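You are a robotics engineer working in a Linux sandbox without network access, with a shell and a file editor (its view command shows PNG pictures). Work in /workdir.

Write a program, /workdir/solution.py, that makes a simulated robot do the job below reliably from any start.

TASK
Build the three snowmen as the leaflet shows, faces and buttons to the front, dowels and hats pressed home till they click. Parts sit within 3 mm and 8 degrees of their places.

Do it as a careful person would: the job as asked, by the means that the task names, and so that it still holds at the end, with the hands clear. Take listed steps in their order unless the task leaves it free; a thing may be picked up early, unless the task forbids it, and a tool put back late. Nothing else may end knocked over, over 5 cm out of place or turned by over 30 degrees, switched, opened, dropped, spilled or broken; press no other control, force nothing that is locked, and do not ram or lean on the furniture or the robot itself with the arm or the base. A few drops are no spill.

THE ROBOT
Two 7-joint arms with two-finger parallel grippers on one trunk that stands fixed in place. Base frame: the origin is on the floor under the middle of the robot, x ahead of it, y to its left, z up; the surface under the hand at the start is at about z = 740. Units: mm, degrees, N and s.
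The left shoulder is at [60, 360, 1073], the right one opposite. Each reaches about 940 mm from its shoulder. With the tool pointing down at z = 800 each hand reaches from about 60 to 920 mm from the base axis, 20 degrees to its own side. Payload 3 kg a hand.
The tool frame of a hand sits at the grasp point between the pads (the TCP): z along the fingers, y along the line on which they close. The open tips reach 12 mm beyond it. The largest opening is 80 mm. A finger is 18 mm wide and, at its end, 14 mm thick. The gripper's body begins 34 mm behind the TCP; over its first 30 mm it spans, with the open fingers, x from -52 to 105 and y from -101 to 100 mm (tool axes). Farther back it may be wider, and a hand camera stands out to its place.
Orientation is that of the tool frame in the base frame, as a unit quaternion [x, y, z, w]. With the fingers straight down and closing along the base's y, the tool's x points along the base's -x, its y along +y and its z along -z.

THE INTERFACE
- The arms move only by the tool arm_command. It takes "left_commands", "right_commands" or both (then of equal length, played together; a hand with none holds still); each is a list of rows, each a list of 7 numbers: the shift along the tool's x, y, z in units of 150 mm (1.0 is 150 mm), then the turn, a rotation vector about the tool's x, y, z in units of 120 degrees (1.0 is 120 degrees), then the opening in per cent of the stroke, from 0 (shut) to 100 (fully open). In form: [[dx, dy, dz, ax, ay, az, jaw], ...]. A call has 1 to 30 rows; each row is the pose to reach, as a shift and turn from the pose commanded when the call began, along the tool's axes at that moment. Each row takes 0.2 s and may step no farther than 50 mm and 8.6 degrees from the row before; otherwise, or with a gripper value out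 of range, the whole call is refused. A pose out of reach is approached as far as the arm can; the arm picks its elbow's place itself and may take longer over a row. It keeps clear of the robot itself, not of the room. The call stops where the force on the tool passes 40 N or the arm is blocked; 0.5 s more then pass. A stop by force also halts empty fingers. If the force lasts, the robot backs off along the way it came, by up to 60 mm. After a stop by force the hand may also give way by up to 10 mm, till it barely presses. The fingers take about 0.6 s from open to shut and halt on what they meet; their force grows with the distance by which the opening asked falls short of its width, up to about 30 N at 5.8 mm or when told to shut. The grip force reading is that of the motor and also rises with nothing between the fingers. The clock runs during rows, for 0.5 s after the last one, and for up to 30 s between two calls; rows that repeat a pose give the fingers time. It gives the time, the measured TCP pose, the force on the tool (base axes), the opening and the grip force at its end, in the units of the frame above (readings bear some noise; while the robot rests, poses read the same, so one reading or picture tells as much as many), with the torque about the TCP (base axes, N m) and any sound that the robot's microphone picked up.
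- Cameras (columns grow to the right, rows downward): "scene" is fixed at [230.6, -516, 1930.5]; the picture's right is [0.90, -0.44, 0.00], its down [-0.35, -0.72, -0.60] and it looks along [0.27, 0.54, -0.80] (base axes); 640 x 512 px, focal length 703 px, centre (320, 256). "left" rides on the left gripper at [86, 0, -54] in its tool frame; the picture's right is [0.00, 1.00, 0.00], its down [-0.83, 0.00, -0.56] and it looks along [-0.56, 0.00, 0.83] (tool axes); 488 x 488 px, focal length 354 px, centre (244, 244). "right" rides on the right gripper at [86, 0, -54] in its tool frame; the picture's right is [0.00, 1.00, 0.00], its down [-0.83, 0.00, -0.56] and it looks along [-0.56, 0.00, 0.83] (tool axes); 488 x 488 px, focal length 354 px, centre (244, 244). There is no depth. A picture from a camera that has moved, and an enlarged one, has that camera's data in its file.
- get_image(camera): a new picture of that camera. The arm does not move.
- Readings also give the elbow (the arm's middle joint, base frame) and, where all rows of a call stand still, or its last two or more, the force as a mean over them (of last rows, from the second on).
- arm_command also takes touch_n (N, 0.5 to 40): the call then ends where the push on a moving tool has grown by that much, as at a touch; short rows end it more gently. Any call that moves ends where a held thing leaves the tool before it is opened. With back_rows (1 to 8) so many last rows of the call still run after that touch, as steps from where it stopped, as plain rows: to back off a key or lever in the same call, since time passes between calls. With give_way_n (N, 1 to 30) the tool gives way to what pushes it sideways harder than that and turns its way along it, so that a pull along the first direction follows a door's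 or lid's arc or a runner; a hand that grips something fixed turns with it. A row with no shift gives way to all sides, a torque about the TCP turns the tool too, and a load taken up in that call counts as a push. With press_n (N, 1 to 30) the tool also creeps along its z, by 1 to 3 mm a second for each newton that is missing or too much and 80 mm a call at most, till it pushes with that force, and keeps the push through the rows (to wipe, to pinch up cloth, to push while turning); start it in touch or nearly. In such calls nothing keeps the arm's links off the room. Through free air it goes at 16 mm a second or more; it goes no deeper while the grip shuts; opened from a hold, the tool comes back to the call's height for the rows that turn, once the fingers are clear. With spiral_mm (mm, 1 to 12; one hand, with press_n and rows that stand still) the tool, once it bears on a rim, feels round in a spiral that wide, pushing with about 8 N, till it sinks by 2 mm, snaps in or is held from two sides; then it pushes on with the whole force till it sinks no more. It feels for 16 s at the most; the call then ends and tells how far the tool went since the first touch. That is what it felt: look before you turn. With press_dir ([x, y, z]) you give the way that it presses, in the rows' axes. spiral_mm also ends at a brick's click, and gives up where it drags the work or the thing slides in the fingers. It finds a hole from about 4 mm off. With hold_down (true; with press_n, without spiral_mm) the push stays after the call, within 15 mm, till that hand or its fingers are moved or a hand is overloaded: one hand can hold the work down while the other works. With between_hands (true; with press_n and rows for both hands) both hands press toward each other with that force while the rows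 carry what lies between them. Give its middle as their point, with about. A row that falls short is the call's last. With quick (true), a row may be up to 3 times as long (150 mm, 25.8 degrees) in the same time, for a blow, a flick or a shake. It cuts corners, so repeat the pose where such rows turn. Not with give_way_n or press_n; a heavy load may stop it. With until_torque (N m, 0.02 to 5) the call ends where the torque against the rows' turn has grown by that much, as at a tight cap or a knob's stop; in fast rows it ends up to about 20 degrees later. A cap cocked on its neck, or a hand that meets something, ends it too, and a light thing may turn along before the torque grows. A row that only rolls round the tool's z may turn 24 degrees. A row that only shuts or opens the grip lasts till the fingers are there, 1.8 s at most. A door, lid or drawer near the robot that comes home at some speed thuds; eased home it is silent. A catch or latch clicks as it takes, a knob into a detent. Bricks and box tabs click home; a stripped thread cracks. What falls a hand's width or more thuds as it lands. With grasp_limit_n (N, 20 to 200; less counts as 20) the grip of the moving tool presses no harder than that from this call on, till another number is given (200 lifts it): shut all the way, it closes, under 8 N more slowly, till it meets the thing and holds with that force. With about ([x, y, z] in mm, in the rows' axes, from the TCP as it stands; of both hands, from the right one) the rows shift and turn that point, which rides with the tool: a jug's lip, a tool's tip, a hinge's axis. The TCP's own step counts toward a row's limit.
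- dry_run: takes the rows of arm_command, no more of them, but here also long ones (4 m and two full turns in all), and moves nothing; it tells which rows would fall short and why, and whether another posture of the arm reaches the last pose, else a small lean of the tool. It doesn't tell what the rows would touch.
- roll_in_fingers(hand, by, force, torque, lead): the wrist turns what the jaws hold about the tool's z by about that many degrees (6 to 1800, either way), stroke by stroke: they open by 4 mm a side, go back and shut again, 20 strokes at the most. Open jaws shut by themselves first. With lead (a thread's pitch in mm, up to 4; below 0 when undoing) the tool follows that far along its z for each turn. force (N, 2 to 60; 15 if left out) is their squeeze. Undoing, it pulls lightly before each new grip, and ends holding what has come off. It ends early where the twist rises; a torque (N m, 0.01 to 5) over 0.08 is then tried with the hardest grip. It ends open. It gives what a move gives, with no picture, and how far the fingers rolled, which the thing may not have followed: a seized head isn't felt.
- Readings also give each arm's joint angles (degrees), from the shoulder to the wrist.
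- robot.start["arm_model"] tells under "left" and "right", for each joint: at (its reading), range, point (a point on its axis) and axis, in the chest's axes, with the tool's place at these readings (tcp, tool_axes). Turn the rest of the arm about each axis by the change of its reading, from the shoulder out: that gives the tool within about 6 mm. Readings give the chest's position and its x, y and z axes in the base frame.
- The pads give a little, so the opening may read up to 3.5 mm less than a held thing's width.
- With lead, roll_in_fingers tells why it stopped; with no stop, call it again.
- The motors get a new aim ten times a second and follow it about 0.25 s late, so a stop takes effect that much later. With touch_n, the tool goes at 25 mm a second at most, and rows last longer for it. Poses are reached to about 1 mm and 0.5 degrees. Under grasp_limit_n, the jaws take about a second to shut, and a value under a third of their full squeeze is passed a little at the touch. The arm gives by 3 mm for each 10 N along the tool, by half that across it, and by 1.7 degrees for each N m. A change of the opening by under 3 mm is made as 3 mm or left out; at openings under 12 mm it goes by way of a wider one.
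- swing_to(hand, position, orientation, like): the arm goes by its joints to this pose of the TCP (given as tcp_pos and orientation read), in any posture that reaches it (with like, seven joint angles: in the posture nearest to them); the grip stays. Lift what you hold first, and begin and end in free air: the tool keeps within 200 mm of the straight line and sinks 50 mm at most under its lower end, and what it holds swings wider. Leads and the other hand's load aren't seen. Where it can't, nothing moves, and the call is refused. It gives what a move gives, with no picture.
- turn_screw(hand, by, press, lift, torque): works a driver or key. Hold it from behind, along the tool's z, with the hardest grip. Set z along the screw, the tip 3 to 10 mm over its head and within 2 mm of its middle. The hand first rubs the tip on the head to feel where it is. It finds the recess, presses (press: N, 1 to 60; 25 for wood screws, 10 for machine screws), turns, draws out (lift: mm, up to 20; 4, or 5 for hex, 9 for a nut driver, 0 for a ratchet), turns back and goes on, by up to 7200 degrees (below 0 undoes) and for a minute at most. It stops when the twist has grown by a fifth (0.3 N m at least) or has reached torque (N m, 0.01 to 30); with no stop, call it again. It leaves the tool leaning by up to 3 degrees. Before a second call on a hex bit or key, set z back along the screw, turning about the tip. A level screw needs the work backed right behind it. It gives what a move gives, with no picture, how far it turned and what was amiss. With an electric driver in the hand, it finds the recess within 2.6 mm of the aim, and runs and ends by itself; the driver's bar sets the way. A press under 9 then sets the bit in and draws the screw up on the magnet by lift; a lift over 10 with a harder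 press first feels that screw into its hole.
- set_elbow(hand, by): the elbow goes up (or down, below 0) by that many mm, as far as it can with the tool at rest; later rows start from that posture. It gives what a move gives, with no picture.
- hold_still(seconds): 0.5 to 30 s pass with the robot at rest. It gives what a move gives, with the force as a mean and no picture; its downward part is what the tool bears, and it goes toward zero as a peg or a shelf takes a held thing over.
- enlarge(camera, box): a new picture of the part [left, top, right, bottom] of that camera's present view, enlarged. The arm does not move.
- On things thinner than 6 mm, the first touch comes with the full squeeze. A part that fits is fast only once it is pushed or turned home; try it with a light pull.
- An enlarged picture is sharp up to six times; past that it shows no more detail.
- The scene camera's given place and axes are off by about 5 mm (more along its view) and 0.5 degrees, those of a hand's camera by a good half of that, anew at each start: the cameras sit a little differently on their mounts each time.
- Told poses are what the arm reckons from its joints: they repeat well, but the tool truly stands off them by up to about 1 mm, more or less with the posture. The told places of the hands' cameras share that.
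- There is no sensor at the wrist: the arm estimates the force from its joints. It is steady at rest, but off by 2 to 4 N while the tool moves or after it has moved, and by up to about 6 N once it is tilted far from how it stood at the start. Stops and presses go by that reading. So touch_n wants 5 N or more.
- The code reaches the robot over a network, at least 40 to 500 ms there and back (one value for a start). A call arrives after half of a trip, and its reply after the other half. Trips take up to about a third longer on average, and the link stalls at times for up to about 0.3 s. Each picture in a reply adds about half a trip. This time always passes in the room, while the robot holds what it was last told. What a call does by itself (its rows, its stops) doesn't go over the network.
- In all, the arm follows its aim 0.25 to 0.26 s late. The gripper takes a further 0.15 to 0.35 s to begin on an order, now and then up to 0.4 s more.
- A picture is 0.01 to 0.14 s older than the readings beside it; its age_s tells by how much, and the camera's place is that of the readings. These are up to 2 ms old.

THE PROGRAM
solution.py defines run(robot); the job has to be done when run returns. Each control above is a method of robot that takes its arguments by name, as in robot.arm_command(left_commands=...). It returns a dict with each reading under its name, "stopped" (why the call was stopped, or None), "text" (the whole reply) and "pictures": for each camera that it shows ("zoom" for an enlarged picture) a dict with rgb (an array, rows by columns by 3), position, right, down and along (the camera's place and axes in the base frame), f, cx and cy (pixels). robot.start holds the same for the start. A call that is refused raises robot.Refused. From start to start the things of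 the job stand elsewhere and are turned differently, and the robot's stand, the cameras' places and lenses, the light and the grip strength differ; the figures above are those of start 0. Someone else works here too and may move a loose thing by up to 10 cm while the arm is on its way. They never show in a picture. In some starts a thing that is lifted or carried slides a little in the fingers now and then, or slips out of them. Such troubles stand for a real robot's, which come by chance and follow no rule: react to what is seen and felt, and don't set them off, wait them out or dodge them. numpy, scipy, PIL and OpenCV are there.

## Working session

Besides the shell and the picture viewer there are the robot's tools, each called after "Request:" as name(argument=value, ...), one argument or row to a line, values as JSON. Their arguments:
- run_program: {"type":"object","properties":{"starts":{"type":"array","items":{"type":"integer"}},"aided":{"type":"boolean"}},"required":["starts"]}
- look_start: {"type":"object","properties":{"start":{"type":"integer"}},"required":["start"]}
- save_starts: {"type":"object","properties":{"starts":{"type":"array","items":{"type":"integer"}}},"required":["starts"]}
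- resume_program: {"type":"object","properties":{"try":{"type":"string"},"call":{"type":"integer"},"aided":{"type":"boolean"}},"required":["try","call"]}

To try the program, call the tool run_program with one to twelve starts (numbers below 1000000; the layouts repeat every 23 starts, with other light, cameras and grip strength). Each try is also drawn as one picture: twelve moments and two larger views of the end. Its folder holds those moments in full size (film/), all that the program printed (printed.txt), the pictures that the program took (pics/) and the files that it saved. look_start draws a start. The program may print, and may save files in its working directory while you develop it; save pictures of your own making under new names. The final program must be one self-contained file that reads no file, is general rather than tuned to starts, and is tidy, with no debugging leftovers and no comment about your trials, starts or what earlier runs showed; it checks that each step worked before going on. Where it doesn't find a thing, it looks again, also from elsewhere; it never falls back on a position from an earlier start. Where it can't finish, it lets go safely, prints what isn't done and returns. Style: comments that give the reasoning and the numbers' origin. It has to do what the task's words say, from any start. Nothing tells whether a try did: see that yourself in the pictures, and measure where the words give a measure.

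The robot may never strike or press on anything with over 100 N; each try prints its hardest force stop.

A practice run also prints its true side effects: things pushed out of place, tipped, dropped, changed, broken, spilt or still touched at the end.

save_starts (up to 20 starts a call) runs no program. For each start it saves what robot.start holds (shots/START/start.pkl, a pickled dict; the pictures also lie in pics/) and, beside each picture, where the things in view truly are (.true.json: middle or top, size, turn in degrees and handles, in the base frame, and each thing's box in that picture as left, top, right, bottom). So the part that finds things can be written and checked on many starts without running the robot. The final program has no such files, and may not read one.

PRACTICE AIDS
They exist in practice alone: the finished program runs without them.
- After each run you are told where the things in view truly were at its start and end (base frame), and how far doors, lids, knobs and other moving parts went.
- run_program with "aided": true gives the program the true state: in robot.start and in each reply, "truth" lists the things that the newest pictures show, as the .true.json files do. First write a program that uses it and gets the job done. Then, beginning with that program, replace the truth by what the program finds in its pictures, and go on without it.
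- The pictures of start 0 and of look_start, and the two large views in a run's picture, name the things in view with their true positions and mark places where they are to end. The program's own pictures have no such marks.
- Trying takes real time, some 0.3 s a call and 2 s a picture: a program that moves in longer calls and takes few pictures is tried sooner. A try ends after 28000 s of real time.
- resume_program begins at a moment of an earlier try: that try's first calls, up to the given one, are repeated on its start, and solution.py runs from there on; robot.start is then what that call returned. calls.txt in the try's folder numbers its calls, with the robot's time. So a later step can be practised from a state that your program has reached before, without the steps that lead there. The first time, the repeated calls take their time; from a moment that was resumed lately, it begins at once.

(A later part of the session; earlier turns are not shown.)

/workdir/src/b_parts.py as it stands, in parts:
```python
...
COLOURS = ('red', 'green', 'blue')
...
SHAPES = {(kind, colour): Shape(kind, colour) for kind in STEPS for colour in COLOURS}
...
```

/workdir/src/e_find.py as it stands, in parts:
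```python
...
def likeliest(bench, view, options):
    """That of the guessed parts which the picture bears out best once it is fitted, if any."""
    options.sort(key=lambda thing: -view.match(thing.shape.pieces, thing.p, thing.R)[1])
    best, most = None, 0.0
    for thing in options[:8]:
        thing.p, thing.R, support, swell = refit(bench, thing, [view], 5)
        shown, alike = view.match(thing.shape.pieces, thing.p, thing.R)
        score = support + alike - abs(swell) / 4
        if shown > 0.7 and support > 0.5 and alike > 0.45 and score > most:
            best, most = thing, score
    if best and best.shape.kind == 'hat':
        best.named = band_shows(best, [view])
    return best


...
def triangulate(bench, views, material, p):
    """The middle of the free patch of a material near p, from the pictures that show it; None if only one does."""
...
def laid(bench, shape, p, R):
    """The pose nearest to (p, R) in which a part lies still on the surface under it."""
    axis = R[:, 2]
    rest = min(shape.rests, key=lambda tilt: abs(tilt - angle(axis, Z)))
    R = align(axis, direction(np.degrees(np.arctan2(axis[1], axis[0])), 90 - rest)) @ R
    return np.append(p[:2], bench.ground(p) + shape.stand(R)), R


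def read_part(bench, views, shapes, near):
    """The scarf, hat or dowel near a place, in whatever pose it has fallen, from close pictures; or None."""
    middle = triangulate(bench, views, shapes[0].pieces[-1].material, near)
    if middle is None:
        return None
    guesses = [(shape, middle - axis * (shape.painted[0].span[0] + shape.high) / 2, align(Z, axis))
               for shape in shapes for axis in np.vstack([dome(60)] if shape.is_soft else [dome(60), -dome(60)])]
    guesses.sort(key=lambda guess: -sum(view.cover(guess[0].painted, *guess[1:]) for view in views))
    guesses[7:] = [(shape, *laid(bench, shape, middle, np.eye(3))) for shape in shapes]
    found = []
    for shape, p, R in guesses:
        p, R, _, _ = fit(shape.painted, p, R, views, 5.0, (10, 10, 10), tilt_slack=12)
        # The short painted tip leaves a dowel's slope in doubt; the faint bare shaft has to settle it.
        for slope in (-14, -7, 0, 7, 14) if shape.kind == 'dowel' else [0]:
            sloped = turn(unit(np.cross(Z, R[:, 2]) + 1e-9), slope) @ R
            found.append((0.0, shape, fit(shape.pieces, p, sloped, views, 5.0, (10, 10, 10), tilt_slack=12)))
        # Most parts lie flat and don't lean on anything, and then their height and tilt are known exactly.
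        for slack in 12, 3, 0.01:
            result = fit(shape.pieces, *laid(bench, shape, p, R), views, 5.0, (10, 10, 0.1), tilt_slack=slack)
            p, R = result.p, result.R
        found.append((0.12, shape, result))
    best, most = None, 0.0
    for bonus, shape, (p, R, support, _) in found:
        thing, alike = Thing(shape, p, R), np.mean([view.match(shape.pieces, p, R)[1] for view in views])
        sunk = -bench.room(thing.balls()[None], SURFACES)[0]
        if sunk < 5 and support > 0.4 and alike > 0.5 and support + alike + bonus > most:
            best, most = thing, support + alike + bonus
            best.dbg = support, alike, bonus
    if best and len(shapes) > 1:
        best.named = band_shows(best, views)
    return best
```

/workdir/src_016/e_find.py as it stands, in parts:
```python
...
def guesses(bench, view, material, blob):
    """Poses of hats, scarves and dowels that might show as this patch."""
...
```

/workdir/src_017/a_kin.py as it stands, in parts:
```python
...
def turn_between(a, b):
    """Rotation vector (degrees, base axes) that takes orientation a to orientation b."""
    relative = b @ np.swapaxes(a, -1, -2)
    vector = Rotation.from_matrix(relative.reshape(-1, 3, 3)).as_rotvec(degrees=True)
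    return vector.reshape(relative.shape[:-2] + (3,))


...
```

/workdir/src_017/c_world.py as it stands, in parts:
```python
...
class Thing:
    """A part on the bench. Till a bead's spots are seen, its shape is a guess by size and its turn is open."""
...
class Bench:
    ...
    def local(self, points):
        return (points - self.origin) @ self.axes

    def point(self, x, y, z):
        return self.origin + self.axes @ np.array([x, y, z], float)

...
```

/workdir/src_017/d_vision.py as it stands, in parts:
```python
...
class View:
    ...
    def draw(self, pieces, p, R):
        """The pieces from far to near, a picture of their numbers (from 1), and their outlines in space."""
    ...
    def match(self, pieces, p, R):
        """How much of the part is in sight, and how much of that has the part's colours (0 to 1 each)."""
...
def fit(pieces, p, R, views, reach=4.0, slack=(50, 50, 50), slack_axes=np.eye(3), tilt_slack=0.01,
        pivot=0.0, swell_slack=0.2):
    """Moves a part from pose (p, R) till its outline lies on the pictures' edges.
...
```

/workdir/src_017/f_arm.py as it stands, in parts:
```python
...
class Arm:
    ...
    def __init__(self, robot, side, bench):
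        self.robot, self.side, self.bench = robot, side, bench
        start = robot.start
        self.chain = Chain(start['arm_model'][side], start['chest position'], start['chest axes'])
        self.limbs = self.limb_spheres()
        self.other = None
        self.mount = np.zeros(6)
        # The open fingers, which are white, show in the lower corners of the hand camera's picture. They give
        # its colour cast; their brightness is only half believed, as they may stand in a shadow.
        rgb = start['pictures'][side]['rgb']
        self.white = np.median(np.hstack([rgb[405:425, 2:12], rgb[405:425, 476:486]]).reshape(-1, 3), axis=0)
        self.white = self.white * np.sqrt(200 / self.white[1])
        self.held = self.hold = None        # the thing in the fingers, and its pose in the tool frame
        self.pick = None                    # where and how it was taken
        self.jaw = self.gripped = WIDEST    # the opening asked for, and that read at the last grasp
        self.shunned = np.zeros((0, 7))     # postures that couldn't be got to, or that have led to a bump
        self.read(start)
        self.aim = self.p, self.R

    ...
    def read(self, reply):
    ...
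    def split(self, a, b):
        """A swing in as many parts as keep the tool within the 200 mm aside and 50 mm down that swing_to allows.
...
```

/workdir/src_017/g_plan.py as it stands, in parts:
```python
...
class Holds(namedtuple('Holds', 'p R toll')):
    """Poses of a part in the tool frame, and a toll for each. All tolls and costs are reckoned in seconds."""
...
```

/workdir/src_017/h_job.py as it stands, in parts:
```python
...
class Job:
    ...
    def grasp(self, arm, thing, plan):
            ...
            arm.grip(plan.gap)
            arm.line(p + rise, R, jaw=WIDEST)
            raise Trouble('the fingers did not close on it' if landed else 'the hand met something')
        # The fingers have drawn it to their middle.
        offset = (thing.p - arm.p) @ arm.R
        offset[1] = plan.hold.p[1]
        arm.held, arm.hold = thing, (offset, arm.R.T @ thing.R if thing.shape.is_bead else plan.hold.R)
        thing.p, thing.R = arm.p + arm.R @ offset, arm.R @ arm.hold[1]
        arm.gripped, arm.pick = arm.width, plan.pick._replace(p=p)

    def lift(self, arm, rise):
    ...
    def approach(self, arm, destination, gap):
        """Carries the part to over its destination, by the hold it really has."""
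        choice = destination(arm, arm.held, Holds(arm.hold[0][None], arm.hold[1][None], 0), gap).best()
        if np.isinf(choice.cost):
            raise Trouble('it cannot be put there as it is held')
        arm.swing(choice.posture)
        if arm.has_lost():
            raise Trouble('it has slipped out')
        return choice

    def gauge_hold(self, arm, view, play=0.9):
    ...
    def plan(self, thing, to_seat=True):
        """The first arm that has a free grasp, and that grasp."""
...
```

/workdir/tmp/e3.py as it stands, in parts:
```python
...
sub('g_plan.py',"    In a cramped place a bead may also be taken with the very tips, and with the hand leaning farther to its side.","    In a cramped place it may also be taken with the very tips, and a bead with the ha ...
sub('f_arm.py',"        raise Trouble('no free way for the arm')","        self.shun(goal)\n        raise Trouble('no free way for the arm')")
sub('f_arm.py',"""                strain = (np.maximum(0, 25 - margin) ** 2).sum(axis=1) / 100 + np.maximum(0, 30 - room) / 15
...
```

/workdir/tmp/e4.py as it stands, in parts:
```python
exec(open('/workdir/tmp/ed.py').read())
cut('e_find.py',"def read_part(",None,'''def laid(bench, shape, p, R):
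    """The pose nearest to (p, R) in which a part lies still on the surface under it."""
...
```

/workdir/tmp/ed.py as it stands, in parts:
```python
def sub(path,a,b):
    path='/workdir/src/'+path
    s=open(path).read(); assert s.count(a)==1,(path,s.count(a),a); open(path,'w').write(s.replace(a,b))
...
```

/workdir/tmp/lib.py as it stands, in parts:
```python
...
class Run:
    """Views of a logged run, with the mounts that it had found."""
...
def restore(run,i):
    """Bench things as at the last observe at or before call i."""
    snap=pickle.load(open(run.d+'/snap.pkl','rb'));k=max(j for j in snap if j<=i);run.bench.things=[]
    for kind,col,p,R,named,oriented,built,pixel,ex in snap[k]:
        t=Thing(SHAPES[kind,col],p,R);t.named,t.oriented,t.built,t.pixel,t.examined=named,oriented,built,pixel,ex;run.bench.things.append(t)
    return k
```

```bash
cd /workdir; sed -n 300,620p src/h_job.py
```

```text
        self.release(arm, gap, choice.rise)
        thing.hint, thing.expected = (thing.R[:, 0], thing.R) if thing.oriented else (None, None)
        thing.examined, thing.pixel, thing.moves = False, np.inf, thing.moves + 1

    # ---- building

    def sight_guide(self, arm, play):
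        """Measures the part in the fingers and what it goes onto in one picture, so that the camera's errors cancel.

        Returns the mouth of the socket or the tip of the dowel, and the direction of the way in.
        """
        bench, thing = self.bench, arm.held
        colour = thing.shape.colour
        view = arm.view()
        self.gauge_hold(arm, view, play)
        if thing.shape.kind == 'dowel':
            arm.line(*arm.holding(bench.socket(colour) + (10 - thing.shape.low) * Z, upright(thing.R)))
            view = arm.view(bench.socket(colour) + 5 * Z, 24)
            self.gauge_hold(arm, view, 0)
            view.hide(bench.balls())
            ring = find_socket(view, colour, bench.socket(colour))
            # Where the fingers hide the ring, its place from the calibration has to do.
            return ring.p if ring.support > 0.4 else bench.socket(colour), Z
        # The scarf has the tip's colour and lies behind it, so the two are measured as one.
        stack = bench.stack(colour)
        dowel, pieces = stack[0], stack[0].shape.pieces[1:]
        if thing.shape.kind == 'head':
            pieces = pieces + [piece.raised(stack[-1].p[2] - dowel.p[2]) for piece in stack[-1].shape.pieces]
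        view.hide(bench.balls([dowel, stack[-1]] if thing.shape.kind == 'head' else [dowel]))
        result = fit(pieces, dowel.p, dowel.R, [view], 4.0, (0.4, 0.4, 0.5), tilt_slack=play, pivot=dowel.shape.low)
        if view.match(pieces, result.p, result.R)[1] < 0.5:
            raise Trouble('its dowel is not to be seen')
        dowel.p, dowel.R = result.p, result.R
        return dowel.p + dowel.shape.high * dowel.R[:, 2], dowel.R[:, 2]

    def enter(self, arm, gap):
        """Brings the held part onto its dowel, or the dowel into its socket."""
        thing = arm.held
        shape, (seat, front) = thing.shape, self.bench.seat(thing.shape)
        # Dowels and hats go in by 7 mm before they bind; the others go deeper than a misjudged hold could feign.
        depth = 6 if shape.clicks else 13
        for play in 0.9, 2.0, 4.0:
            choice = self.approach(arm, on_its_seat, gap)
            mouth, axis = self.sight_guide(arm, play)
            R = align(Z, axis) @ (front if shape.is_bead else upright(thing.R))
            entry = mouth - shape.low * axis
            arm.line(*arm.holding(entry + max(thing.p[2] - entry[2], 5) * axis, R))
            arm.feel(*arm.holding(entry - depth * axis, R), pace=2)
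            if arm.has_lost():
                raise Trouble('it has slipped out')
            if shape.is_soft:
                self.gauge_hold(arm, arm.view())        # it would slide in the light grip before a touch is felt
            # A scarf that has caught on the tip is never lifted off again, as it would pull the base up.
            if self.bench.engaged(thing, 3 if shape.is_soft else depth - 4):
                return
            # It stands on the rim: up again, and a new look.
            arm.line(*arm.holding(entry + (seat[2] + choice.rise - entry[2]) * Z, R))
        raise Trouble('it does not go in')

    def settle(self, arm, gap):
        """Takes an engaged part down to its seat and lets go.

        A dowel has 2 degrees of play in its socket and stays as it is pushed, so each part sets it upright anew.
        """
        thing = arm.held
        shape, (seat, front) = thing.shape, self.bench.seat(thing.shape)
        R = front if shape.is_bead else upright(thing.R)

        def centre():
            arm.line(*arm.holding(np.append(seat[:2], thing.p[2]), R))

        if shape.clicks:
            centre()
            # The arm yields 0.6 mm for each newton, so a press has to aim well beyond the seat. The second
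            # one goes so far that the palm takes over if a dowel slides in the fingers.
            for beyond, force in (20, 20), (45 if shape.kind == 'dowel' else 25, 30):
                if not thing.clicked and not arm.has_lost():
                    thing.clicked = 'snap' in arm.line(*arm.holding(seat - beyond * Z, R), pace=2, touch_n=force)['text']
            centre()
        else:
            arm.feel(*arm.holding(seat - 1.5 * Z, R), force=8, pace=5)
            if thing.p[2] > seat[2] + 3 and not shape.is_soft:
                arm.line(*arm.holding(seat - 6 * Z, R), pace=5, touch_n=16)
        self.release(arm, gap, rise_from(self.bench, shape, seat) + max(0, seat[2] - thing.p[2]))
        thing.p, thing.R, self.focus = seat, R, seat
        for dowel in self.bench.stack(shape.colour)[:1]:
            dowel.p, dowel.R = self.bench.seat(dowel.shape)

    def inspect(self, thing, arms):
        """Looks whether a part is on its snowman, and how it sits. Returns what is amiss, if anything."""
        bench, shape = self.bench, thing.shape
        (seat, front), stack = bench.seat(shape), [thing] + bench.stack(shape.colour)
        # From some 35 degrees above its front, a part stands against the board and not against the white leaflet.
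        arm = self.face(seat, (-20, 0, 20), (25, 35, 45), (170, 220, 280), arms, shape.radius, stack,
                        toll=lambda sight: angle(sight, front[:, 0] + 0.7 * Z) / 6)
        # A scarf may hang anywhere up to the dowel's tip, and askew.
        heights = range(0, 50 if shape.is_soft else 15, 7)
        view = arm.view(seat + heights[-1] / 2 * Z, shape.radius + 16 + heights[-1] / 2)
        view.hide(bench.balls(stack))
        fits = [fit(shape.pieces, seat + up * Z, upright(thing.R), [view], 4.0, (0.7, 0.7, 5), pivot=shape.low,
                    tilt_slack=0.01 if shape.is_bead else 3 + up / 4) for up in heights]
        alike = [view.match(shape.pieces, result.p, result.R)[1] for result in fits]
        best = int(np.argmax([result.support + share - up / 150 for result, share, up in zip(fits, alike, heights)]))
        if alike[best] < 0.55 or fits[best].support < 0.25:
            bench.things.remove(thing)
            return 'it is not on its snowman'
        thing.p, thing.R = fits[best].p, fits[best].R
        thing.named = thing.oriented = thing.examined = True
        high, turned = thing.p[2] - seat[2], 0.0
        if shape.is_bead:
            # A head's cheeks merge with the scarf and the dowel's tip.
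            materials = ('black', 'orange') if shape.kind == 'head' else (shape.colour,)
            score, _, thing.R = read_marks([centred(view, thing)], thing, [shape], Z, 1.0, materials)[0]
            thing.oriented = thing.examined = score > 0.3
            turned = np.linalg.norm(turn_between(thing.R, front)) if thing.oriented else 180
            # Beads slide freely, so one that seems a little high is only misjudged.
            if high < 5:
                thing.p, high = seat, 0.0
        # Well within what the task allows, to leave room for the error of this measure.
        if high > 2.2 or turned > 5:
            return f'it sits {high:.1f} mm high and {turned:.0f} degrees turned'
        return None

    def lean_of(self, hat, arms):
        """How far (mm) a hat is off its socket's axis; the parts below it are off by less.

        Its brim is measured from above, from two sides so that the camera's errors cancel. Against the
        dark base it shows only by its tone, and a bead's outline may lie close beside it.
        """
        seat, stack = self.bench.seat(hat.shape)[0], [hat] + self.bench.stack(hat.shape.colour)
        brim, places, sides = [Piece(None, hat.shape.pieces[0].profile)], [], []

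        def toll(sight):
            return 60 * (1 - sight[:, 2]) + sum(4 * unit(sight[:, :2]) @ side for side in sides)

        while len(places) < 2 and len(sides) < 4:
            arm = self.face(seat, ALL_ROUND, (70, 78, 86), (170, 220), arms, skip=stack, toll=toll)
            view = arm.view(seat, hat.shape.radius + 10)
            view.hide(self.bench.balls(stack))
            sides.append(unit(view.eye[:2] - seat[:2]))
            result = max((fit(brim, seat + shift, np.eye(3), [view], 4.0, (5, 5, 0.5), swell_slack=0.4)
                          for shift in circle(2.5, 3)), key=lambda result: result.support)
            if result.support > 0.75:
                places.append(result.p)
        if not places:
            self.bench.things.remove(hat)
            raise Trouble('it is not on its snowman')
        hat.p = np.mean(places, axis=0)
        return np.linalg.norm((hat.p - seat)[:2])

    def fault(self, thing, arms):
        """What is amiss with a part on its snowman, if anything. A click tells better than a look that it is home."""
        amiss = None if thing.clicked else self.inspect(thing, arms)
        # Of the 3 mm allowed, 1.3 are left for the error of the measure; each try to right it leaves a little less.
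        if not amiss and thing.shape.kind == 'hat' and self.lean_of(thing, arms) > 1.7 + 0.2 * thing.moves:
            amiss, thing.moves = 'the snowman leans', thing.moves + 1
        return amiss

    def plan(self, thing, to_seat=True):
        """The first arm that has a free grasp, and that grasp."""
        for arm in self.arms_for(thing.p):
            self.park(arm.other)
            plan = plan_move(arm, thing, to_seat)
            if plan:
                return arm, plan
        return None, None

    def make_room(self, thing):
        """Where loose parts hem one in, sets aside that which is most in the way of the hand."""
        bench, everything = self.bench, self.bench.things
        loose = [other for other in everything
                 if other is not thing and other.shape.kind != 'dowel' and not bench.engaged(other)]
        bench.things = [other for other in everything if other not in loose]
        wish = plan_move(self.arms[0], thing) or plan_move(self.arms[1], thing)
        bench.things = everything

        def room(other):
            return bench.hand_room(wish.pick.p[None], wish.pick.R[None], wish.gap, set(everything) - {other})[0]

        for other in sorted(loose, key=room)[:3] if wish else []:
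            if not other.examined and other.shape.is_bead:
                self.examine(other)
            arm, plan = self.plan(other, to_seat=False) if other in bench.things else (None, None)
            if plan:
                self.grasp(arm, other, plan)
                self.lift(arm, plan.pick.rise)
                return self.set_down(arm, plan.gap)

    def advance(self, thing):
        """One grasp: the part goes to its seat, or to the table to be taken better."""
        bench, shape = self.bench, thing.shape
        arm, plan = self.plan(thing)
        if not plan:
            if thing.hemmed_in:
                self.make_room(thing)
            thing.examined, thing.pixel, thing.hemmed_in = False, np.inf, True
            self.survey(bench.local(thing.p)[:2], 240)
            raise Trouble('no grasp is free')
        # What is on its dowel already and only sits high or a little turned is put right where it is.
        seat, front = bench.seat(shape)
        turned = np.linalg.norm(turn_between(thing.R, front)) if shape.is_bead else 0
        in_place = bench.engaged(thing) and thing.oriented and turned < 40
        self.grasp(arm, thing, plan)
        if not in_place:
            self.lift(arm, plan.pick.rise)
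            if plan.destination is on_the_table:
                return self.set_down(arm, plan.gap)
            self.enter(arm, plan.gap)
        elif shape.is_bead:
            # Raised a little, it doesn't turn the bead below it.
            arm.line(arm.aim[0] + 3 * Z)
            arm.line(*arm.holding(thing.p, front))
        self.settle(arm, plan.gap)
        amiss = self.fault(thing, [arm, arm.other])
        # What should click and hasn't gets a second press, even if it looks to be home.
        if amiss or shape.clicks and not thing.clicked and not in_place:
            raise Trouble(amiss or 'it has not clicked')
        thing.built = True

    def put_back(self, arm, gap):
        """Takes the part back the way it came."""
        arm.swing(arm.pick.posture)
        arm.feel(arm.pick.p, arm.pick.R)
        self.release(arm, gap, arm.pick.rise)

    def empty_hand(self, arm):
        """After a trouble: notes it if the part has slipped out, and else sets it down."""
        thing, gap = arm.held, arm.gripped + 12
        for way_out in self.set_down, self.put_back, None:
            arm.read(self.robot.hold_still(seconds=1))
            thing.examined, thing.pixel, self.focus = False, np.inf, thing.p
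            lost = arm.has_lost()
            if lost or self.bench.engaged(thing) or not way_out:
                if not lost:
                    arm.feel(arm.p - (thing.p[2] - self.bench.ground(thing.p) - thing.shape.stand(thing.R)) * Z)
                self.bench.things.remove(self.release(arm, gap, HOVER))
                return
            try:
                return way_out(arm, gap)
            except Trouble as trouble:
                print(f'While setting down the {thing.shape.name}: {trouble}')

    def build(self, shape):
        """Brings a part to its seat, or checks that it still sits right. Returns whether it does."""
        bench, troubled = self.bench, False
        for _ in range(12):
            try:
                thing = bench.known(shape)
                if thing and thing.built:
                    amiss = self.fault(thing, self.arms)
                    thing.built = not amiss
                    if amiss:
                        raise Trouble(amiss)
                elif troubled and not thing:
                    # A part that has gone missing may have dropped onto its dowel.
                    thing = Thing(shape, *bench.seat(shape))
                    bench.things.append(thing)
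                    thing.built = not self.inspect(thing, self.arms) and not shape.clicks
                thing, troubled = self.find(shape), False
                if not thing:
                    print(f'The {shape.name} is not to be found.')
                    return False
                if not thing.built:
                    self.advance(thing)
                if thing.built:
                    return True
            except Trouble as trouble:
                print(f'The {shape.name}: {trouble}')
                troubled = True
                for arm in self.arms:
                    if arm.held:
                        self.empty_hand(arm)
        return False

    def work(self):
        self.locate_base()
        for arm in self.arms:
            self.calibrate(arm)
            for spot in SURVEY[arm.side]:
                with suppress(Trouble):
                    self.survey(spot)
        # A part that can't be had is tried once more when the others of its kind are out of the way.
        for kind, colour in product(STEPS, 2 * COLOURS):
            stack = self.bench.stack(colour)
            # A bead is looked at again before it is covered, since it can't be turned after that.
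            if len(stack) == STEPS.index(kind) and all(self.build(top.shape) for top in stack[-1:] if top.shape.is_bead):
                self.build(SHAPES[kind, colour])
        for hat in [thing for thing in self.bench.things if thing.built and thing.shape.kind == 'hat']:
            self.build(hat.shape)
        for arm in self.arms:
            self.park(arm)


def run(robot):
    job = Job(robot)
    try:
        job.work()
    except Trouble as trouble:
        print(f'Stopped: {trouble}')
    built = [thing.shape for thing in job.bench.things if thing.built]
    missing = [shape.name for shape in SHAPES.values() if shape not in built]
    print('Not done: ' + ', '.join(missing) if missing else 'All three snowmen are built.')
```

```bash
cd /workdir; cat tmp/t45.py; cat exp/drop.py; cat exp/dev.py; cat tmp/lib.py; cat tmp/ed.py; cat tmp/dv.sh
```

```text
# replays every examine_part of a run set; prints the error against the truth
exec(open('/workdir/tmp/lib.py').read())
kinds=sys.argv[2];quiet=len(sys.argv)>3
errs=[]
for d in sorted(glob.glob(f'/workdir/runs/{sys.argv[1]}*')):
    run=d.split('/')[-1];r=Run(run);b=r.bench
    for l in open(d+'/dev.txt'):
        m=re.match(r'\[(\d+)-(\d+)\] t\d+ examine_part (\w+) (\w+) at \[(.*?)\] -> (.*)',l)
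        if not m or m[4] not in kinds: continue
        a,z=int(m[1]),int(m[2]);sh=SHAPES[m[4],m[3]];near=b.point(*np.array(m[5].split(),float))
        calls=[i for i in range(a+1,z+1) if r.L[i-1][0]=='get_image']
        T=r.truth(z);restore(r,a)
        b.things=[x for x in b.things if x.built or x.shape is not sh and not(x.shape.kind==sh.kind and np.linalg.norm(x.p-near)<20)]
        shapes=[sh]+[o for o in SHAPES.values() if o.kind==sh.kind=='hat' and o is not sh and not b.known(o)]
        views=[];x=None
        for i in calls:
            views.append(r.view(i));t0=time.time();x=read_part(b,views,shapes,near)
            if x: break
        out=f'{run[-2:]} {a} {sh.name} {b.local(near).round()} n{len(views)} '
        fresh={t['name']:t for i in calls for t in r.L[i-1][2].get('truth') or []}
        t=next((t for n,t in fresh.items() if n.split()[0]==(x.shape if x else sh).colour and sh.kind in n),None)
        if x and t:
            e=x.p+x.R[:,2]*(x.shape.low+x.shape.high)/2-t['centre'];dt=angle(x.R[:,2],Z)-t['tilt']
            dt=min(abs(dt),abs(180-angle(x.R[:,2],Z)-t['tilt'])) if sh.is_soft else dt
            out+=f"{x.shape.name}{'' if x.named else '?'} err {e.round(1)} tilt {angle(x.R[:,2],Z):.0f}/{t['tilt']} {time.time()-t0:.1f}s {np.round(getattr(x,'dbg',0),2)}";errs.append(np.linalg.norm(e))
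            if quiet and errs[-1]<2.2 and abs(dt)<5 and x.named: continue
        else: out+=f'{x and (x.shape.name,b.local(x.p).round())} T {t and b.local(np.array(t["centre"])).round()} {t and t["tilt"]}'
        print(out,flush=True)
print(len(errs),np.percentile(errs,[50,90,100]))

# ---- fault injection: opens the jaws during a carry
LIMIT[:]=[3200,70]
_approach=Job.approach
DROPPED=set()
def approach(self,arm,destination,gap):
    sh=arm.held.shape
    rng=np.random.default_rng([int(abs(self.robot.start['right_tcp_pos'][1])*10),list(SHAPES.values()).index(sh)])
    if sh not in DROPPED and rng.random()<(0.1 if sh.is_bead else 0.45):
        DROPPED.add(sh);mode=rng.choice([0,.2,.4,.65,.9])
        choice=destination(arm,arm.held,Holds(arm.hold[0][None],arm.hold[1][None],0),gap).best()
        if np.isfinite(choice.cost):
            if mode:
                way=[arm.q]+arm.route(choice.posture);at=mode*(len(way)-1);i=min(int(at),len(way)-2)
                arm.swing(way[i]+(way[i+1]-way[i])*(at-i))
            jaw=arm.jaw;arm.grip(arm.width+14);arm.grip(jaw)
            note('DROP',sh.name,mode,self.bench.local(arm.held.p).round())
            raise Trouble('dropped on purpose')
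    return _approach(self,arm,destination,gap)
Job.approach=approach
wrap(Job,'make_room',lambda j,r,t:t.shape.name)
wrap(Job,'examine_part',lambda j,r,s,p:f'{s.name} at {j.bench.local(p).round()} -> '+(desc(j,r) if r else 'None'))

# ---- development wrapper
import pickle, traceback, time
np.set_printoptions(suppress=True,precision=1,linewidth=200)
LOG=[];LIMIT=[2200,14]
class Spy:
    def __init__(s,r): s.r=r; s.start=r.start; s.Refused=r.Refused; s.t=0; s.truth={}; s.note(r.start)
    def note(s,r):
        for t in r.get('truth') or []: s.truth[t['name']]=t
    def __getattr__(s,n):
        def f(**k):
            if s.t>LIMIT[0] or sum('TROUBLE' in l for l in DEV)>LIMIT[1]: raise RuntimeError('dev limit')
            try: r=getattr(s.r,n)(**k)
            except s.Refused as e:
                LOG.append((n,k,str(e))); note('   call',len(LOG),'REFUSED',e); raise
            s.t=r.get('t',s.t); s.note(r)
            LOG.append((n,k,dict(r,pictures={c:{a:b for a,b in p.items() if a!='rgb'} for c,p in (r.get('pictures') or {}).items()})))
            ex=[l for l in r['text'].split('\n') if l.startswith('heard')]
            if r.get('stopped') or ex: note('   call',len(LOG),n,'stopped:',(r.get('stopped') or '')[:60],ex)
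            return r
        return f
DEV=[]
def note(*a):
    s=' '.join(str(x) for x in a); DEV.append(s)
def wrap(cls,name,after=None):
    old=getattr(cls,name)
    def new(self,*a,**k):
        n0=len(LOG)
        try: r=old(self,*a,**k)
        except Trouble as e:
            note(f'[{n0}-{len(LOG)}] t{self.robot.t:.0f}',name,'TROUBLE',e); raise
        note(f'[{n0}-{len(LOG)}] t{self.robot.t:.0f}',name,after(self,r,*a,**k) if after else ''); return r
    setattr(cls,name,new)
def lean(R): return [int(round(x)) for x in(np.degrees(np.arctan2(R[1,0],R[0,0])),np.degrees(np.arctan2(R[2,0],-R[2,2])),90-angle(R[2],Y))]
def desc(j,t):
    s=f"{t.shape.name}{'' if t.named else '?'}{'' if t.oriented else '~'} {t.p} tilt {angle(t.R[:,2],Z):.1f} yaw {(np.degrees(np.arctan2(t.R[1,0],t.R[0,0]))+270)%360-180:.1f}"
    for n,x in j.robot.truth.items():
        w=n.split()
        if w[0]==t.shape.colour and t.shape.kind in w: s+=f" | T {x['centre']} {x['tilt']} {x['yaw']}"
    return s
wrap(Job,'calibrate',lambda j,r,a:f'{a.mount.round(2).tolist()} {j.bench.origin} {j.bench.axes[1,0]*57.3:.2f} white {a.white}')
wrap(Job,'survey',lambda j,r,*a:'; '.join(f"{t.shape.name}{j.bench.local(t.p).round().astype(int).tolist()}" for t in j.bench.things if not t.built))
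wrap(Job,'examine',lambda j,r,t:desc(j,t)+('' if t in j.bench.things else ' removed'))
wrap(Job,'grasp',lambda j,r,a,t,p:f'{t.shape.name} {a.side} {p.destination.__name__} cost {p.cost:.0f} {lean(p.pick.R)} hold {a.hold[0]} w {a.width}/{p.width}')
wrap(Job,'gauge_hold',lambda j,r,a,*x,**k:f'hold {a.hold[0]} axis {a.hold[1][:,2].round(3).tolist()} w {a.width} tool {lean(a.R)}')
wrap(Job,'sight_guide',lambda j,r,a,p:f'{r[0]} {r[1].round(3).tolist()}')
wrap(Job,'set_down',lambda j,r,a,g:'')
wrap(Job,'release',lambda j,r,*a:desc(j,r))
wrap(Job,'enter');wrap(Job,'lift');wrap(Job,'settle')
wrap(Job,'inspect',lambda j,r,t,a:desc(j,t)+f' high {t.p[2]-j.bench.seat(t.shape)[0][2]:.1f} {r}')
wrap(Job,'approach',lambda j,r,*a:f'cost {r.cost:.1f}')
wrap(Job,'lean_of',lambda j,r,t,a:desc(j,t)+f' lean {r:.1f}')
wrap(Job,'build',lambda j,r,s:f'{s.name} {r}')
SNAP={}
_observe=observe
def observe(bench,view,held=None):
    SNAP[len(LOG)]=[(t.shape.kind,t.shape.colour,t.p.copy(),t.R.copy(),t.named,t.oriented,t.built,t.pixel,t.examined) for t in bench.things]
    _observe(bench,view,held)
_run=run
def run(robot):
    try: _run(Spy(robot))
    except Exception: print(traceback.format_exc()[-300:])
    finally:
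        pickle.dump((dict(robot.start,pictures={c:{a:b for a,b in p.items() if a!='rgb'} for c,p in robot.start['pictures'].items()}),LOG),open('log.pkl','wb')); pickle.dump(SNAP,open('snap.pkl','wb')); open('dev.txt','w').write('\n'.join(DEV)+'\n')
import pickle,json,sys,time,glob
for _f in sorted(glob.glob('/workdir/src/*.py')): exec(compile(open(_f).read(),_f,'exec'))
from PIL import Image
np.set_printoptions(suppress=True,precision=2,linewidth=200)
def overlay(view,items,rgb=None):
    im=np.clip(view.rgb if rgb is None else rgb,0,255).astype(np.uint8).copy()
    for pieces,p,R in items:
        for m,P,N in view.outline(pieces,p,R):
            for u in view.project(P): cv2.circle(im,tuple(np.rint(u*8).astype(int)),7,(255,0,255),-1,cv2.LINE_AA,3)
    return im
def montage(ims,n,path='/workdir/tmp/g.png',size=None):
    if size: ims=[cv2.resize(i,(size,size),interpolation=cv2.INTER_AREA) for i in ims]
    ims=list(ims)+[ims[0]*0]*(-len(ims)%n)
    Image.fromarray(np.vstack([np.hstack(ims[i:i+n]) for i in range(0,len(ims),n)])).save(path)
def truth(s):
    T={}
    for c in ['scene','left','right']:
        for t in json.load(open(f'/workdir/shots/{s}/pics/000_{c}.true.json'))['things']: T[t['name']]=t
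    return T
def start(s): return pickle.load(open(f'/workdir/shots/{s}/start.pkl','rb'))
def logview(l,mount=np.zeros(6),white=np.full(3,185.)):
    h=l['cam'];r=l['read'];p=np.array(r[h+'_tcp_pos']);R=Rotation.from_quat(r[h+'_orientation']).as_matrix()
    v=View(dict(l,position=p+R@CAMERA_PLACE),mount,white)
    for box in fingers(r[h+'_grip_width']):
        v.paint(v.robot,p+(box.middle+(box.grid()-box.middle)*(1+1.2/box.half))@R.T,1)
    v.hide(np.zeros((0,4)));v.tool=p,R
    return v
exec(open('/workdir/tmp/rp.py').read())
import re
class Run:
    """Views of a logged run, with the mounts that it had found."""
    def __init__(s,run):
        s.d,s.S,s.L=load(run);s.start=s.S;s.bench=b=Bench();s.arms={h:Arm(s,h,b) for h in('left','right')}
        s.arms['left'].other,s.arms['right'].other=s.arms['right'],s.arms['left']
        for h,l in zip(('left','right'),[l for l in open(s.d+'/dev.txt') if ' calibrate [' in l]):
            m=re.search(r'calibrate (\[.*?\]) \[(.*?)\] (\S+)',l);s.arms[h].mount=np.array(eval(m[1]));b.origin=np.array(m[2].split(),float);b.axes=turn(Z,float(m[3]))
    def view(s,i):
        r=next((r for n,k,r in s.L[:i][::-1] if not isinstance(r,str) and 'left_tcp_pos' in r),s.S)
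        for a in s.arms.values(): a.read(r)
        s.arm=s.arms[s.L[i-1][1]['camera']]
        return s.arm.seen(pic(s.d,s.L,i))
    def truth(s,i):
        T={}
        for n,k,r in s.L[:i]:
            if not isinstance(r,str):
                for t in r.get('truth') or []: T[t['name']]=t
        return T
def restore(run,i):
    """Bench things as at the last observe at or before call i."""
    snap=pickle.load(open(run.d+'/snap.pkl','rb'));k=max(j for j in snap if j<=i);run.bench.things=[]
    for kind,col,p,R,named,oriented,built,pixel,ex in snap[k]:
        t=Thing(SHAPES[kind,col],p,R);t.named,t.oriented,t.built,t.pixel,t.examined=named,oriented,built,pixel,ex;run.bench.things.append(t)
    return k
def sub(path,a,b):
    path='/workdir/src/'+path
    s=open(path).read(); assert s.count(a)==1,(path,s.count(a),a); open(path,'w').write(s.replace(a,b))
def cut(path,a,b,new):
    path='/workdir/src/'+path
    s=open(path).read(); i=s.index(a); j=s.index(b,i) if b else len(s); open(path,'w').write(s[:i]+new+s[j:])
#!/bin/bash
# dv.sh run pattern-from [n]
grep -v survey /workdir/runs/$1/dev.txt | awk -v p="$2" 'f||$0~p{f=1;print}' | grep -v "lift $\|approach cost\| enter $\|set_down $\|survey\|clicked False" | sed 's/arm_command stopped: stopped in//; s/the force on the tool change.\?//; s/  */ /g' | cut -c1-175 | head -${3:-60}
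```

```bash
cd /workdir; nproc; (time python3 tmp/t45.py 017 hat,scarf) 2>&1 | tail -80
```

```text
2
51 438 green scarf [145. -68. 760.] n2 green scarf err [ 0.1 -0.4  0. ] tilt 0/0 0.3s [0.98 0.88 0.12]
51 466 blue scarf [144.  71. 760.] n2 blue scarf err [ 0.1  0.7 -0. ] tilt 0/0 0.3s [0.89 0.85 0.12]
51 495 blue scarf [145.  72. 760.] n2 blue scarf err [ 0.6  0.8 -0.1] tilt 0/0 0.3s [1.   0.88 0.12]
51 587 red hat [  15. -360.  768.] n2 red hat err [-0.3 -0.1  0.1] tilt 0/0 1.0s [0.92 0.86 0.12]
51 621 green hat [  -5. -209.  766.] n2 green hat err [ 0.1 -0.7  0.7] tilt 2/0 0.8s [0.84 0.8  0.  ]
51 669 blue hat [  14. -284.  764.] n2 ('blue hat', array([  15., -284.,  764.])) T None None
53 445 red scarf [145.   1. 760.] n2 red scarf err [ 0.4  0.3 -0.1] tilt 0/0 0.3s [0.98 0.93 0.12]
53 474 green scarf [145. -69. 760.] n2 green scarf err [ 0.1  0.1 -0. ] tilt 0/0 0.3s [1.   0.82 0.12]
53 502 blue scarf [145.  72. 760.] n2 blue scarf err [-0.1 -0.5  0. ] tilt 0/0 0.3s [0.99 0.88 0.12]
53 602 red hat [  15. -359.  768.] n2 red hat err [0.5 0.1 0.1] tilt 0/0 1.0s [0.97 0.82 0.12]
53 640 green hat [   0. -221.  766.] n2 green hat err [ 0.   0.3 -0.2] tilt 0/0 0.8s [0.94 0.84 0.12]
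53 674 blue hat [  15. -284.  764.] n2 ('blue hat', array([  16., -283.,  764.])) T None None
53 700 blue hat [  22. -255.  764.] n2 ('blue hat', array([  22., -255.,  764.])) T None None
55 520 red scarf [144.   0. 760.] n2 red scarf err [-0.3 -1.6 -1.1] tilt 1/0 0.3s [0.95 0.94 0.  ]
55 554 red scarf [ 71.  95. 753.] n2 red scarf err [-0.1 -1.5  0. ] tilt 0/0 0.3s [0.91 0.91 0.12]
55 583 green scarf [149. -67. 760.] n2 green scarf err [-0.8 -2.4 -1.8] tilt 41/40 0.3s [0.87 0.82 0.  ]
55 611 blue scarf [145.  70. 760.] n2 blue scarf err [-0.1 -1.6 -0. ] tilt 0/0 0.3s [0.99 0.86 0.12]
55 642 blue scarf [128.  26. 753.] n2 blue scarf err [-0.8 -1.6 -0.1] tilt 0/0 0.3s [1.   0.86 0.12]
55 778 red hat [  -5. -345.  768.] n2 red hat err [0.4 0.8 0.1] tilt 0/0 1.0s [0.98 0.86 0.12]
55 802 green hat [  -4. -208.  766.] n2 ('blue hat', array([  -4., -208.,  764.])) T None None
55 809 blue hat [  16. -284.  764.] n2 ('blue hat', array([  16., -283.,  764.])) T None None
55 818 red hat [  40. -212.  768.] n2 red hat err [-0.5  0.9  0. ] tilt 0/0 0.9s [0.87 0.83 0.12]
55 863 green hat [  -5. -209.  766.] n2 green hat err [-0.1  1.2 -0.2] tilt 0/0 0.7s [0.96 0.84 0.12]
55 891 green hat [ -13. -166.  766.] n2 green hat err [-0.   0.7 -0.3] tilt 0/0 0.6s [0.92 0.88 0.12]
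55 946 blue hat [  18. -278.  764.] n2 ('blue hat', array([  18., -278.,  764.])) T None None
56 401 red scarf [145.   1. 760.] n2 red scarf err [-0.4 -0.   1.3] tilt 1/0 0.3s [0.98 0.92 0.  ]
56 437 green scarf [146. -69. 760.] n2 green scarf err [-0.4 -1.2  0.5] tilt 4/0 0.3s [0.94 0.85 0.  ]
56 463 green scarf [145. -70. 760.] n2 green scarf err [ 1.4 -0.8  0. ] tilt 0/0 0.3s [0.77 0.87 0.12]
56 496 blue scarf [144.  71. 760.] n2 blue scarf err [ 0.6 -0.7 -0. ] tilt 0/0 0.3s [0.99 0.87 0.12]
56 688 red hat [  16. -359.  768.] n2 red hat err [ 0.5 -0.4  0.1] tilt 0/0 1.1s [0.92 0.77 0.12]
56 713 green hat [  -4. -231.  766.] n2 green hat err [ 0.4  0.3 -0.2] tilt 0/0 0.8s [0.92 0.77 0.12]
56 719 blue hat [  16. -284.  764.] n2 ('blue hat', array([  15., -283.,  764.])) T None None
56 729 red hat [  74. -137.  760.] n2 red hat err [-1.1 -1.4  1.3] tilt 103/104 0.7s [0.74 0.86 0.  ]
56 752 red hat [-180. -301.  767.] n2 red hat err [0.6 0.1 0. ] tilt 0/0 0.7s [0.77 0.62 0.12]
56 849 blue hat [  54. -164.  764.] n2 ('blue hat', array([  54., -165.,  764.])) T None None
60 449 red scarf [145.   1. 760.] n2 red scarf err [ 0.2 -0.6  0.1] tilt 0/0 0.3s [0.98 0.93 0.12]
60 481 red scarf [114.  86. 753.] n2 red scarf err [ 0.2  0.  -0. ] tilt 0/0 0.3s [0.98 0.92 0.12]
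60 516 green scarf [144. -70. 760.] n2 green scarf err [ 0.2 -0.4  0. ] tilt 0/0 0.3s [1.   0.84 0.12]
60 544 blue scarf [144.  71. 760.] n2 blue scarf err [ 1.3 -0.5  0. ] tilt 0/0 0.3s [0.97 0.86 0.12]
60 573 blue scarf [ 80. -16. 753.] n2 blue scarf err [ 0.6 -0.   0. ] tilt 0/0 0.3s [1.   0.85 0.12]
60 678 red hat [  16. -359.  768.] n2 red hat err [0.9 0.1 0.1] tilt 0/0 1.1s [0.95 0.89 0.12]
60 702 green hat [   3. -217.  766.] n2 green hat err [ 0.7 -0.2 -0.1] tilt 0/0 0.8s [0.96 0.87 0.12]
60 708 blue hat [  16. -284.  764.] n2 ('blue hat', array([  15., -284.,  764.])) T None None
60 718 red hat [-62.  36. 768.] n2 red hat err [ 0.5 -0.5  0. ] tilt 0/0 0.7s [0.89 0.92 0.12]
60 803 blue hat [  41. -215.  764.] n2 ('blue hat', array([  42., -215.,  764.])) T None None
64 425 red scarf [145.   3. 760.] n2 red scarf err [0.  0.1 0.1] tilt 0/0 0.3s [0.97 0.94 0.12]
64 452 red scarf [ 50.  44. 760.] n2 red scarf err [-0.1  1.4 -0.1] tilt 47/48 0.3s [0.99 0.97 0.  ]
64 492 green scarf [146. -68. 760.] n2 green scarf err [0.3 0.2 0. ] tilt 0/0 0.3s [0.99 0.86 0.12]
64 531 blue scarf [145.  71. 760.] n2 blue scarf err [ 0.5  0.1 -0. ] tilt 0/0 0.3s [0.98 0.87 0.12]
64 559 blue scarf [ 70. -88. 753.] n2 blue scarf err [0.5 0.8 0.1] tilt 0/180 0.3s [0.98 0.83 0.12]
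64 651 red hat [  15. -359.  768.] n2 red hat err [ 0.1 -0.6  0.1] tilt 0/0 1.0s [0.92 0.85 0.12]
64 677 green hat [   4. -199.  766.] n2 green hat err [ 0.9  0.2 -0.1] tilt 0/0 0.8s [0.97 0.81 0.12]
64 684 blue hat [  15. -284.  764.] n2 ('blue hat', array([  15., -284.,  764.])) T None None
64 697 red hat [  61. -121.  768.] n2 red hat err [ 0.3  0.9 -0.1] tilt 17/16 0.7s [0.9  0.91 0.  ]
64 751 green hat [  23. -187.  766.] n2 green hat err [ 0.3 -0.6 -0.2] tilt 0/0 0.6s [0.93 0.85 0.12]
65 421 red scarf [143.  -0. 760.] n2 red scarf err [-0.3 -0.  -0. ] tilt 0/0 0.3s [0.99 0.93 0.12]
65 455 red scarf [146.   0. 760.] n2 red scarf err [ 0.2 -0.  -0. ] tilt 0/0 0.3s [0.95 0.93 0.12]
65 489 green scarf [146. -70. 760.] n2 green scarf err [ 0.3  0.1 -0. ] tilt 0/0 0.3s [1.   0.86 0.12]
65 518 green scarf [ 64.  22. 753.] n2 green scarf err [ 0.1 -0.4  0. ] tilt 0/0 0.3s [1.   0.87 0.12]
65 551 blue scarf [146.  70. 760.] n2 blue scarf err [-0.6 -0.4  0. ] tilt 0/0 0.3s [1.   0.85 0.12]
65 578 blue scarf [146.  71. 760.] n2 blue scarf err [ 0.2 -0.1  0.1] tilt 0/0 0.3s [0.92 0.85 0.12]
65 687 red hat [  97. -360.  768.] n2 red hat err [-0.4  0.3  0.1] tilt 0/0 1.1s [0.89 0.86 0.12]
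65 736 green hat [ -10. -218.  766.] n2 green hat err [-0.   0.4 -0.1] tilt 0/0 0.8s [0.97 0.8  0.12]
65 782 blue hat [  15. -284.  764.] n2 ('blue hat', array([  16., -284.,  764.])) T None None
65 810 blue hat [  27. -181.  764.] n2 ('blue hat', array([  28., -181.,  765.])) T None None
66 406 red scarf [142.   1. 760.] n2 red scarf err [-0.8 -0.9 -0.1] tilt 0/0 0.3s [0.98 0.93 0.12]
66 433 red scarf [ 46.  56. 753.] n2 red scarf err [-0.6 -0.2  0.4] tilt 49/48 0.3s [0.99 0.94 0.  ]
66 478 green scarf [144. -69. 760.] n2 green scarf err [-0.7 -0.9 -0. ] tilt 0/0 0.3s [0.98 0.85 0.12]
66 509 blue scarf [145.  70. 760.] n2 blue scarf err [-0.3 -0.  -0.1] tilt 0/0 0.3s [0.92 0.84 0.12]
66 538 blue scarf [-91.  15. 753.] n2 blue scarf err [-0.1 -0.2 -0. ] tilt 0/0 0.3s [1.   0.85 0.12]
66 676 red hat [  15. -358.  768.] n2 red hat err [0.1 0.  0. ] tilt 0/0 1.1s [0.9  0.83 0.12]
66 700 green hat [  -5. -208.  766.] n2 green hat err [-0.1 -0.1 -0.2] tilt 0/0 0.8s [0.93 0.82 0.12]
66 707 blue hat [  30. -265.  764.] n2 ('blue hat', array([  30., -266.,  764.])) T None None
66 717 red hat [-39.  30. 789.] n2 red hat err [-0.9 -0.5  0. ] tilt 4/5 0.7s [0.92 0.93 0.  ]
66 776 green hat [  14. -194.  766.] n2 green hat err [-0.4  0.3 -0.2] tilt 0/0 0.7s [0.7  0.79 0.12]
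91 [0.69 1.58 8.1 ]

real	1m17.243s
user	1m17.121s
sys	0m0.340s
```

```bash
cd /workdir; cat > tmp/t46.py <<'E'
exec(open('/workdir/tmp/lib.py').read())
run=[d.split('/')[-1] for d in glob.glob('/workdir/runs/017*55')][0]
r=Run(run);b=r.bench;restore(r,802)
near=b.point(-4,-208,766)
b.things=[x for x in b.things if x.built or not(x.shape.kind=='hat' and np.linalg.norm(x.p-near)<20)]
print([(x.shape.name,b.local(x.p).round()) for x in b.things if not x.built])
calls=[i for i in range(803,810) if r.L[i-1][0]=='get_image'];print(calls)
views=[r.view(i) for i in calls]
for n in (2,3):
  vs=views[:n]
  print('middle',b.local(triangulate(b,vs,'hat',near)))
  for c in COLOURS:
    sh=SHAPES['hat',c]
    res=fit(sh.pieces,*laid(b,sh,near,np.eye(3)),vs,5.0,(10,10,.1))
    t=Thing(sh,res.p,res.R)
    out=[]
    for k in COLOURS:
        band=[]
        for view in vs:
            pieces,labels,_=view.draw(sh.pieces,t.p,t.R)
            band+=list(view.share[k][labels==1+pieces.index(sh.pieces[1])])
        out.append(np.mean(band))
    print(c,b.local(res.p),round(res.support,2),round(res.swell,2),np.mean([v.match(sh.pieces,res.p,res.R)[1] for v in vs]).round(2),np.round(out,2),len(band))
E
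python3 tmp/t46.py
```

```text
[('blue hat', array([  15., -284.,  764.])), ('red hat', array([  -4., -345.,  768.]))]
[806, 809]
middle [   9.86 -212.8   761.73]
red [  -4.53 -208.5   767.52] 0.47 -0.8 0.53 [0.   0.79 0.  ] 1002
green [  -4.52 -208.54  765.77] 0.92 0.17 0.86 [0.   0.94 0.  ] 822
blue [  -3.84 -208.48  764.14] 0.4 0.94 0.71 [0.   0.93 0.  ] 643
middle [   9.86 -212.8   761.73]
red [  -4.53 -208.5   767.52] 0.47 -0.8 0.53 [0.   0.79 0.  ] 1002
green [  -4.52 -208.54  765.77] 0.92 0.17 0.86 [0.   0.94 0.  ] 822
blue [  -3.84 -208.48  764.14] 0.4 0.94 0.71 [0.   0.93 0.  ] 643
```

```bash
cd /workdir; cat > tmp/e1.py <<'E'
exec(open('/workdir/tmp/ed.py').read())
sub('e_find.py',"    guesses[7:] = [(shape, *laid(bench, shape, middle, np.eye(3))) for shape in shapes]\n",
"    # A neighbour of the same colour draws the middle aside, so it is also tried upright just where it was expected.\n"
"    guesses[7:] = [(shape, *laid(bench, shape, p, np.eye(3))) for shape in shapes for p in (middle, near)]\n")
sub('e_find.py',"""    best, most = None, 0.0
    for bonus, shape, (p, R, support, _) in found:""","""    # A true fit has some 80 % of its outline borne out; one with less is only taken after a third picture.
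    best, most, least = None, 0.0, 0.75 if len(views) < 3 else 0.45
    for bonus, shape, (p, R, support, _) in found:""")
sub('e_find.py',"support > 0.4 and alike > 0.5 and support + alike + bonus > most","support > least and alike > 0.5 and support + alike + bonus > most")
sub('e_find.py',"            best.dbg = support, alike, bonus\n","")
sub('f_arm.py',"""        self.pick = None                    # where and how it was taken
""","""        self.pick = self.meant = None       # where it was taken, and the hold that was planned
""")
sub('h_job.py',"""        arm.gripped, arm.pick = arm.width, plan.pick._replace(p=p)
""","""        arm.gripped, arm.pick, arm.meant = arm.width, plan.pick._replace(p=p), plan.hold
""")
sub('h_job.py','''        """Carries the part to over its destination, by the hold it really has."""
        choice = destination(arm, arm.held, Holds(arm.hold[0][None], arm.hold[1][None], 0), gap).best()
''','''        """Carries the part to over its destination, by the hold it really has.

        A tight plan may fail on that by a hair; then the planned hold stands in for it, if the two are much alike.
        """
        (p, R), meant = arm.hold, arm.meant
        alike = np.linalg.norm(p - meant.p) < 2.5 and np.linalg.norm(turn_between(R, meant.R)) < 4
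        station = destination(arm, arm.held, Holds(np.array([p, meant.p]), np.array([R, meant.R]), 0), gap)
        choice = station.best(np.array([0, 30 if alike else np.inf]))
''')
E
python3 tmp/e1.py; grep -n "tilt_slack=0.01 if shape.is_bead else 4" src/h_job.py; (time python3 tmp/t45.py 017 hat,scarf,dowel q) 2>&1 | grep -v "T None None" | tail -40
```

```text
264:                       slack, align(Z, up), tilt_slack=0.01 if shape.is_bead else 4)
46 85 red dowel [ 262. -387.  748.] n2 None T [ 217. -350.  761.] 103
46 100 red dowel [ 265. -390.  747.] n2 red dowel err [ 1.3  2.2 -4.6] tilt 103/103 0.9s 0
46 155 red dowel [ 264. -388.  745.] n2 red dowel err [ 1.5  0.3 -2.8] tilt 102/103 0.9s 0
46 224 red dowel [-161. -260.  744.] n2 red dowel err [-0.8  0.2  5.2] tilt 91/90 0.9s 0
46 274 green dowel [ 215. -293.  760.] n3 None T [  33. -185.  753.] 90
46 291 green dowel [  58. -140.  760.] n2 None T [  33. -185.  753.] 90
46 364 red dowel [  21. -345.  760.] n3 None T [-258. -340.  744.] 90
46 390 red dowel [-203. -316.  760.] n2 red dowel err [ 0.4 -0.1  2.3] tilt 91/90 0.9s 0
48 102 blue dowel [ 118. -210.  760.] n3 None T [  91. -161.  753.] 90
55 583 green scarf [149. -67. 760.] n2 green scarf err [-0.8 -2.4 -1.8] tilt 41/40 0.3s 0
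56 63 red dowel [197. -94. 760.] n2 red dowel err [ 0.1 -0.1  2.3] tilt 90/90 0.9s 0
56 729 red hat [  74. -137.  760.] n2 None T [  84. -139.  765.] 104
65 77 green dowel [  -6. -306.  760.] n2 None T [  48. -303.  753.] 90
66 776 green hat [  14. -194.  766.] n2 None T [  15. -194.  761.] 0
114 [0.74 1.92 5.28]

real	1m59.961s
user	1m59.726s
sys	0m0.491s
```

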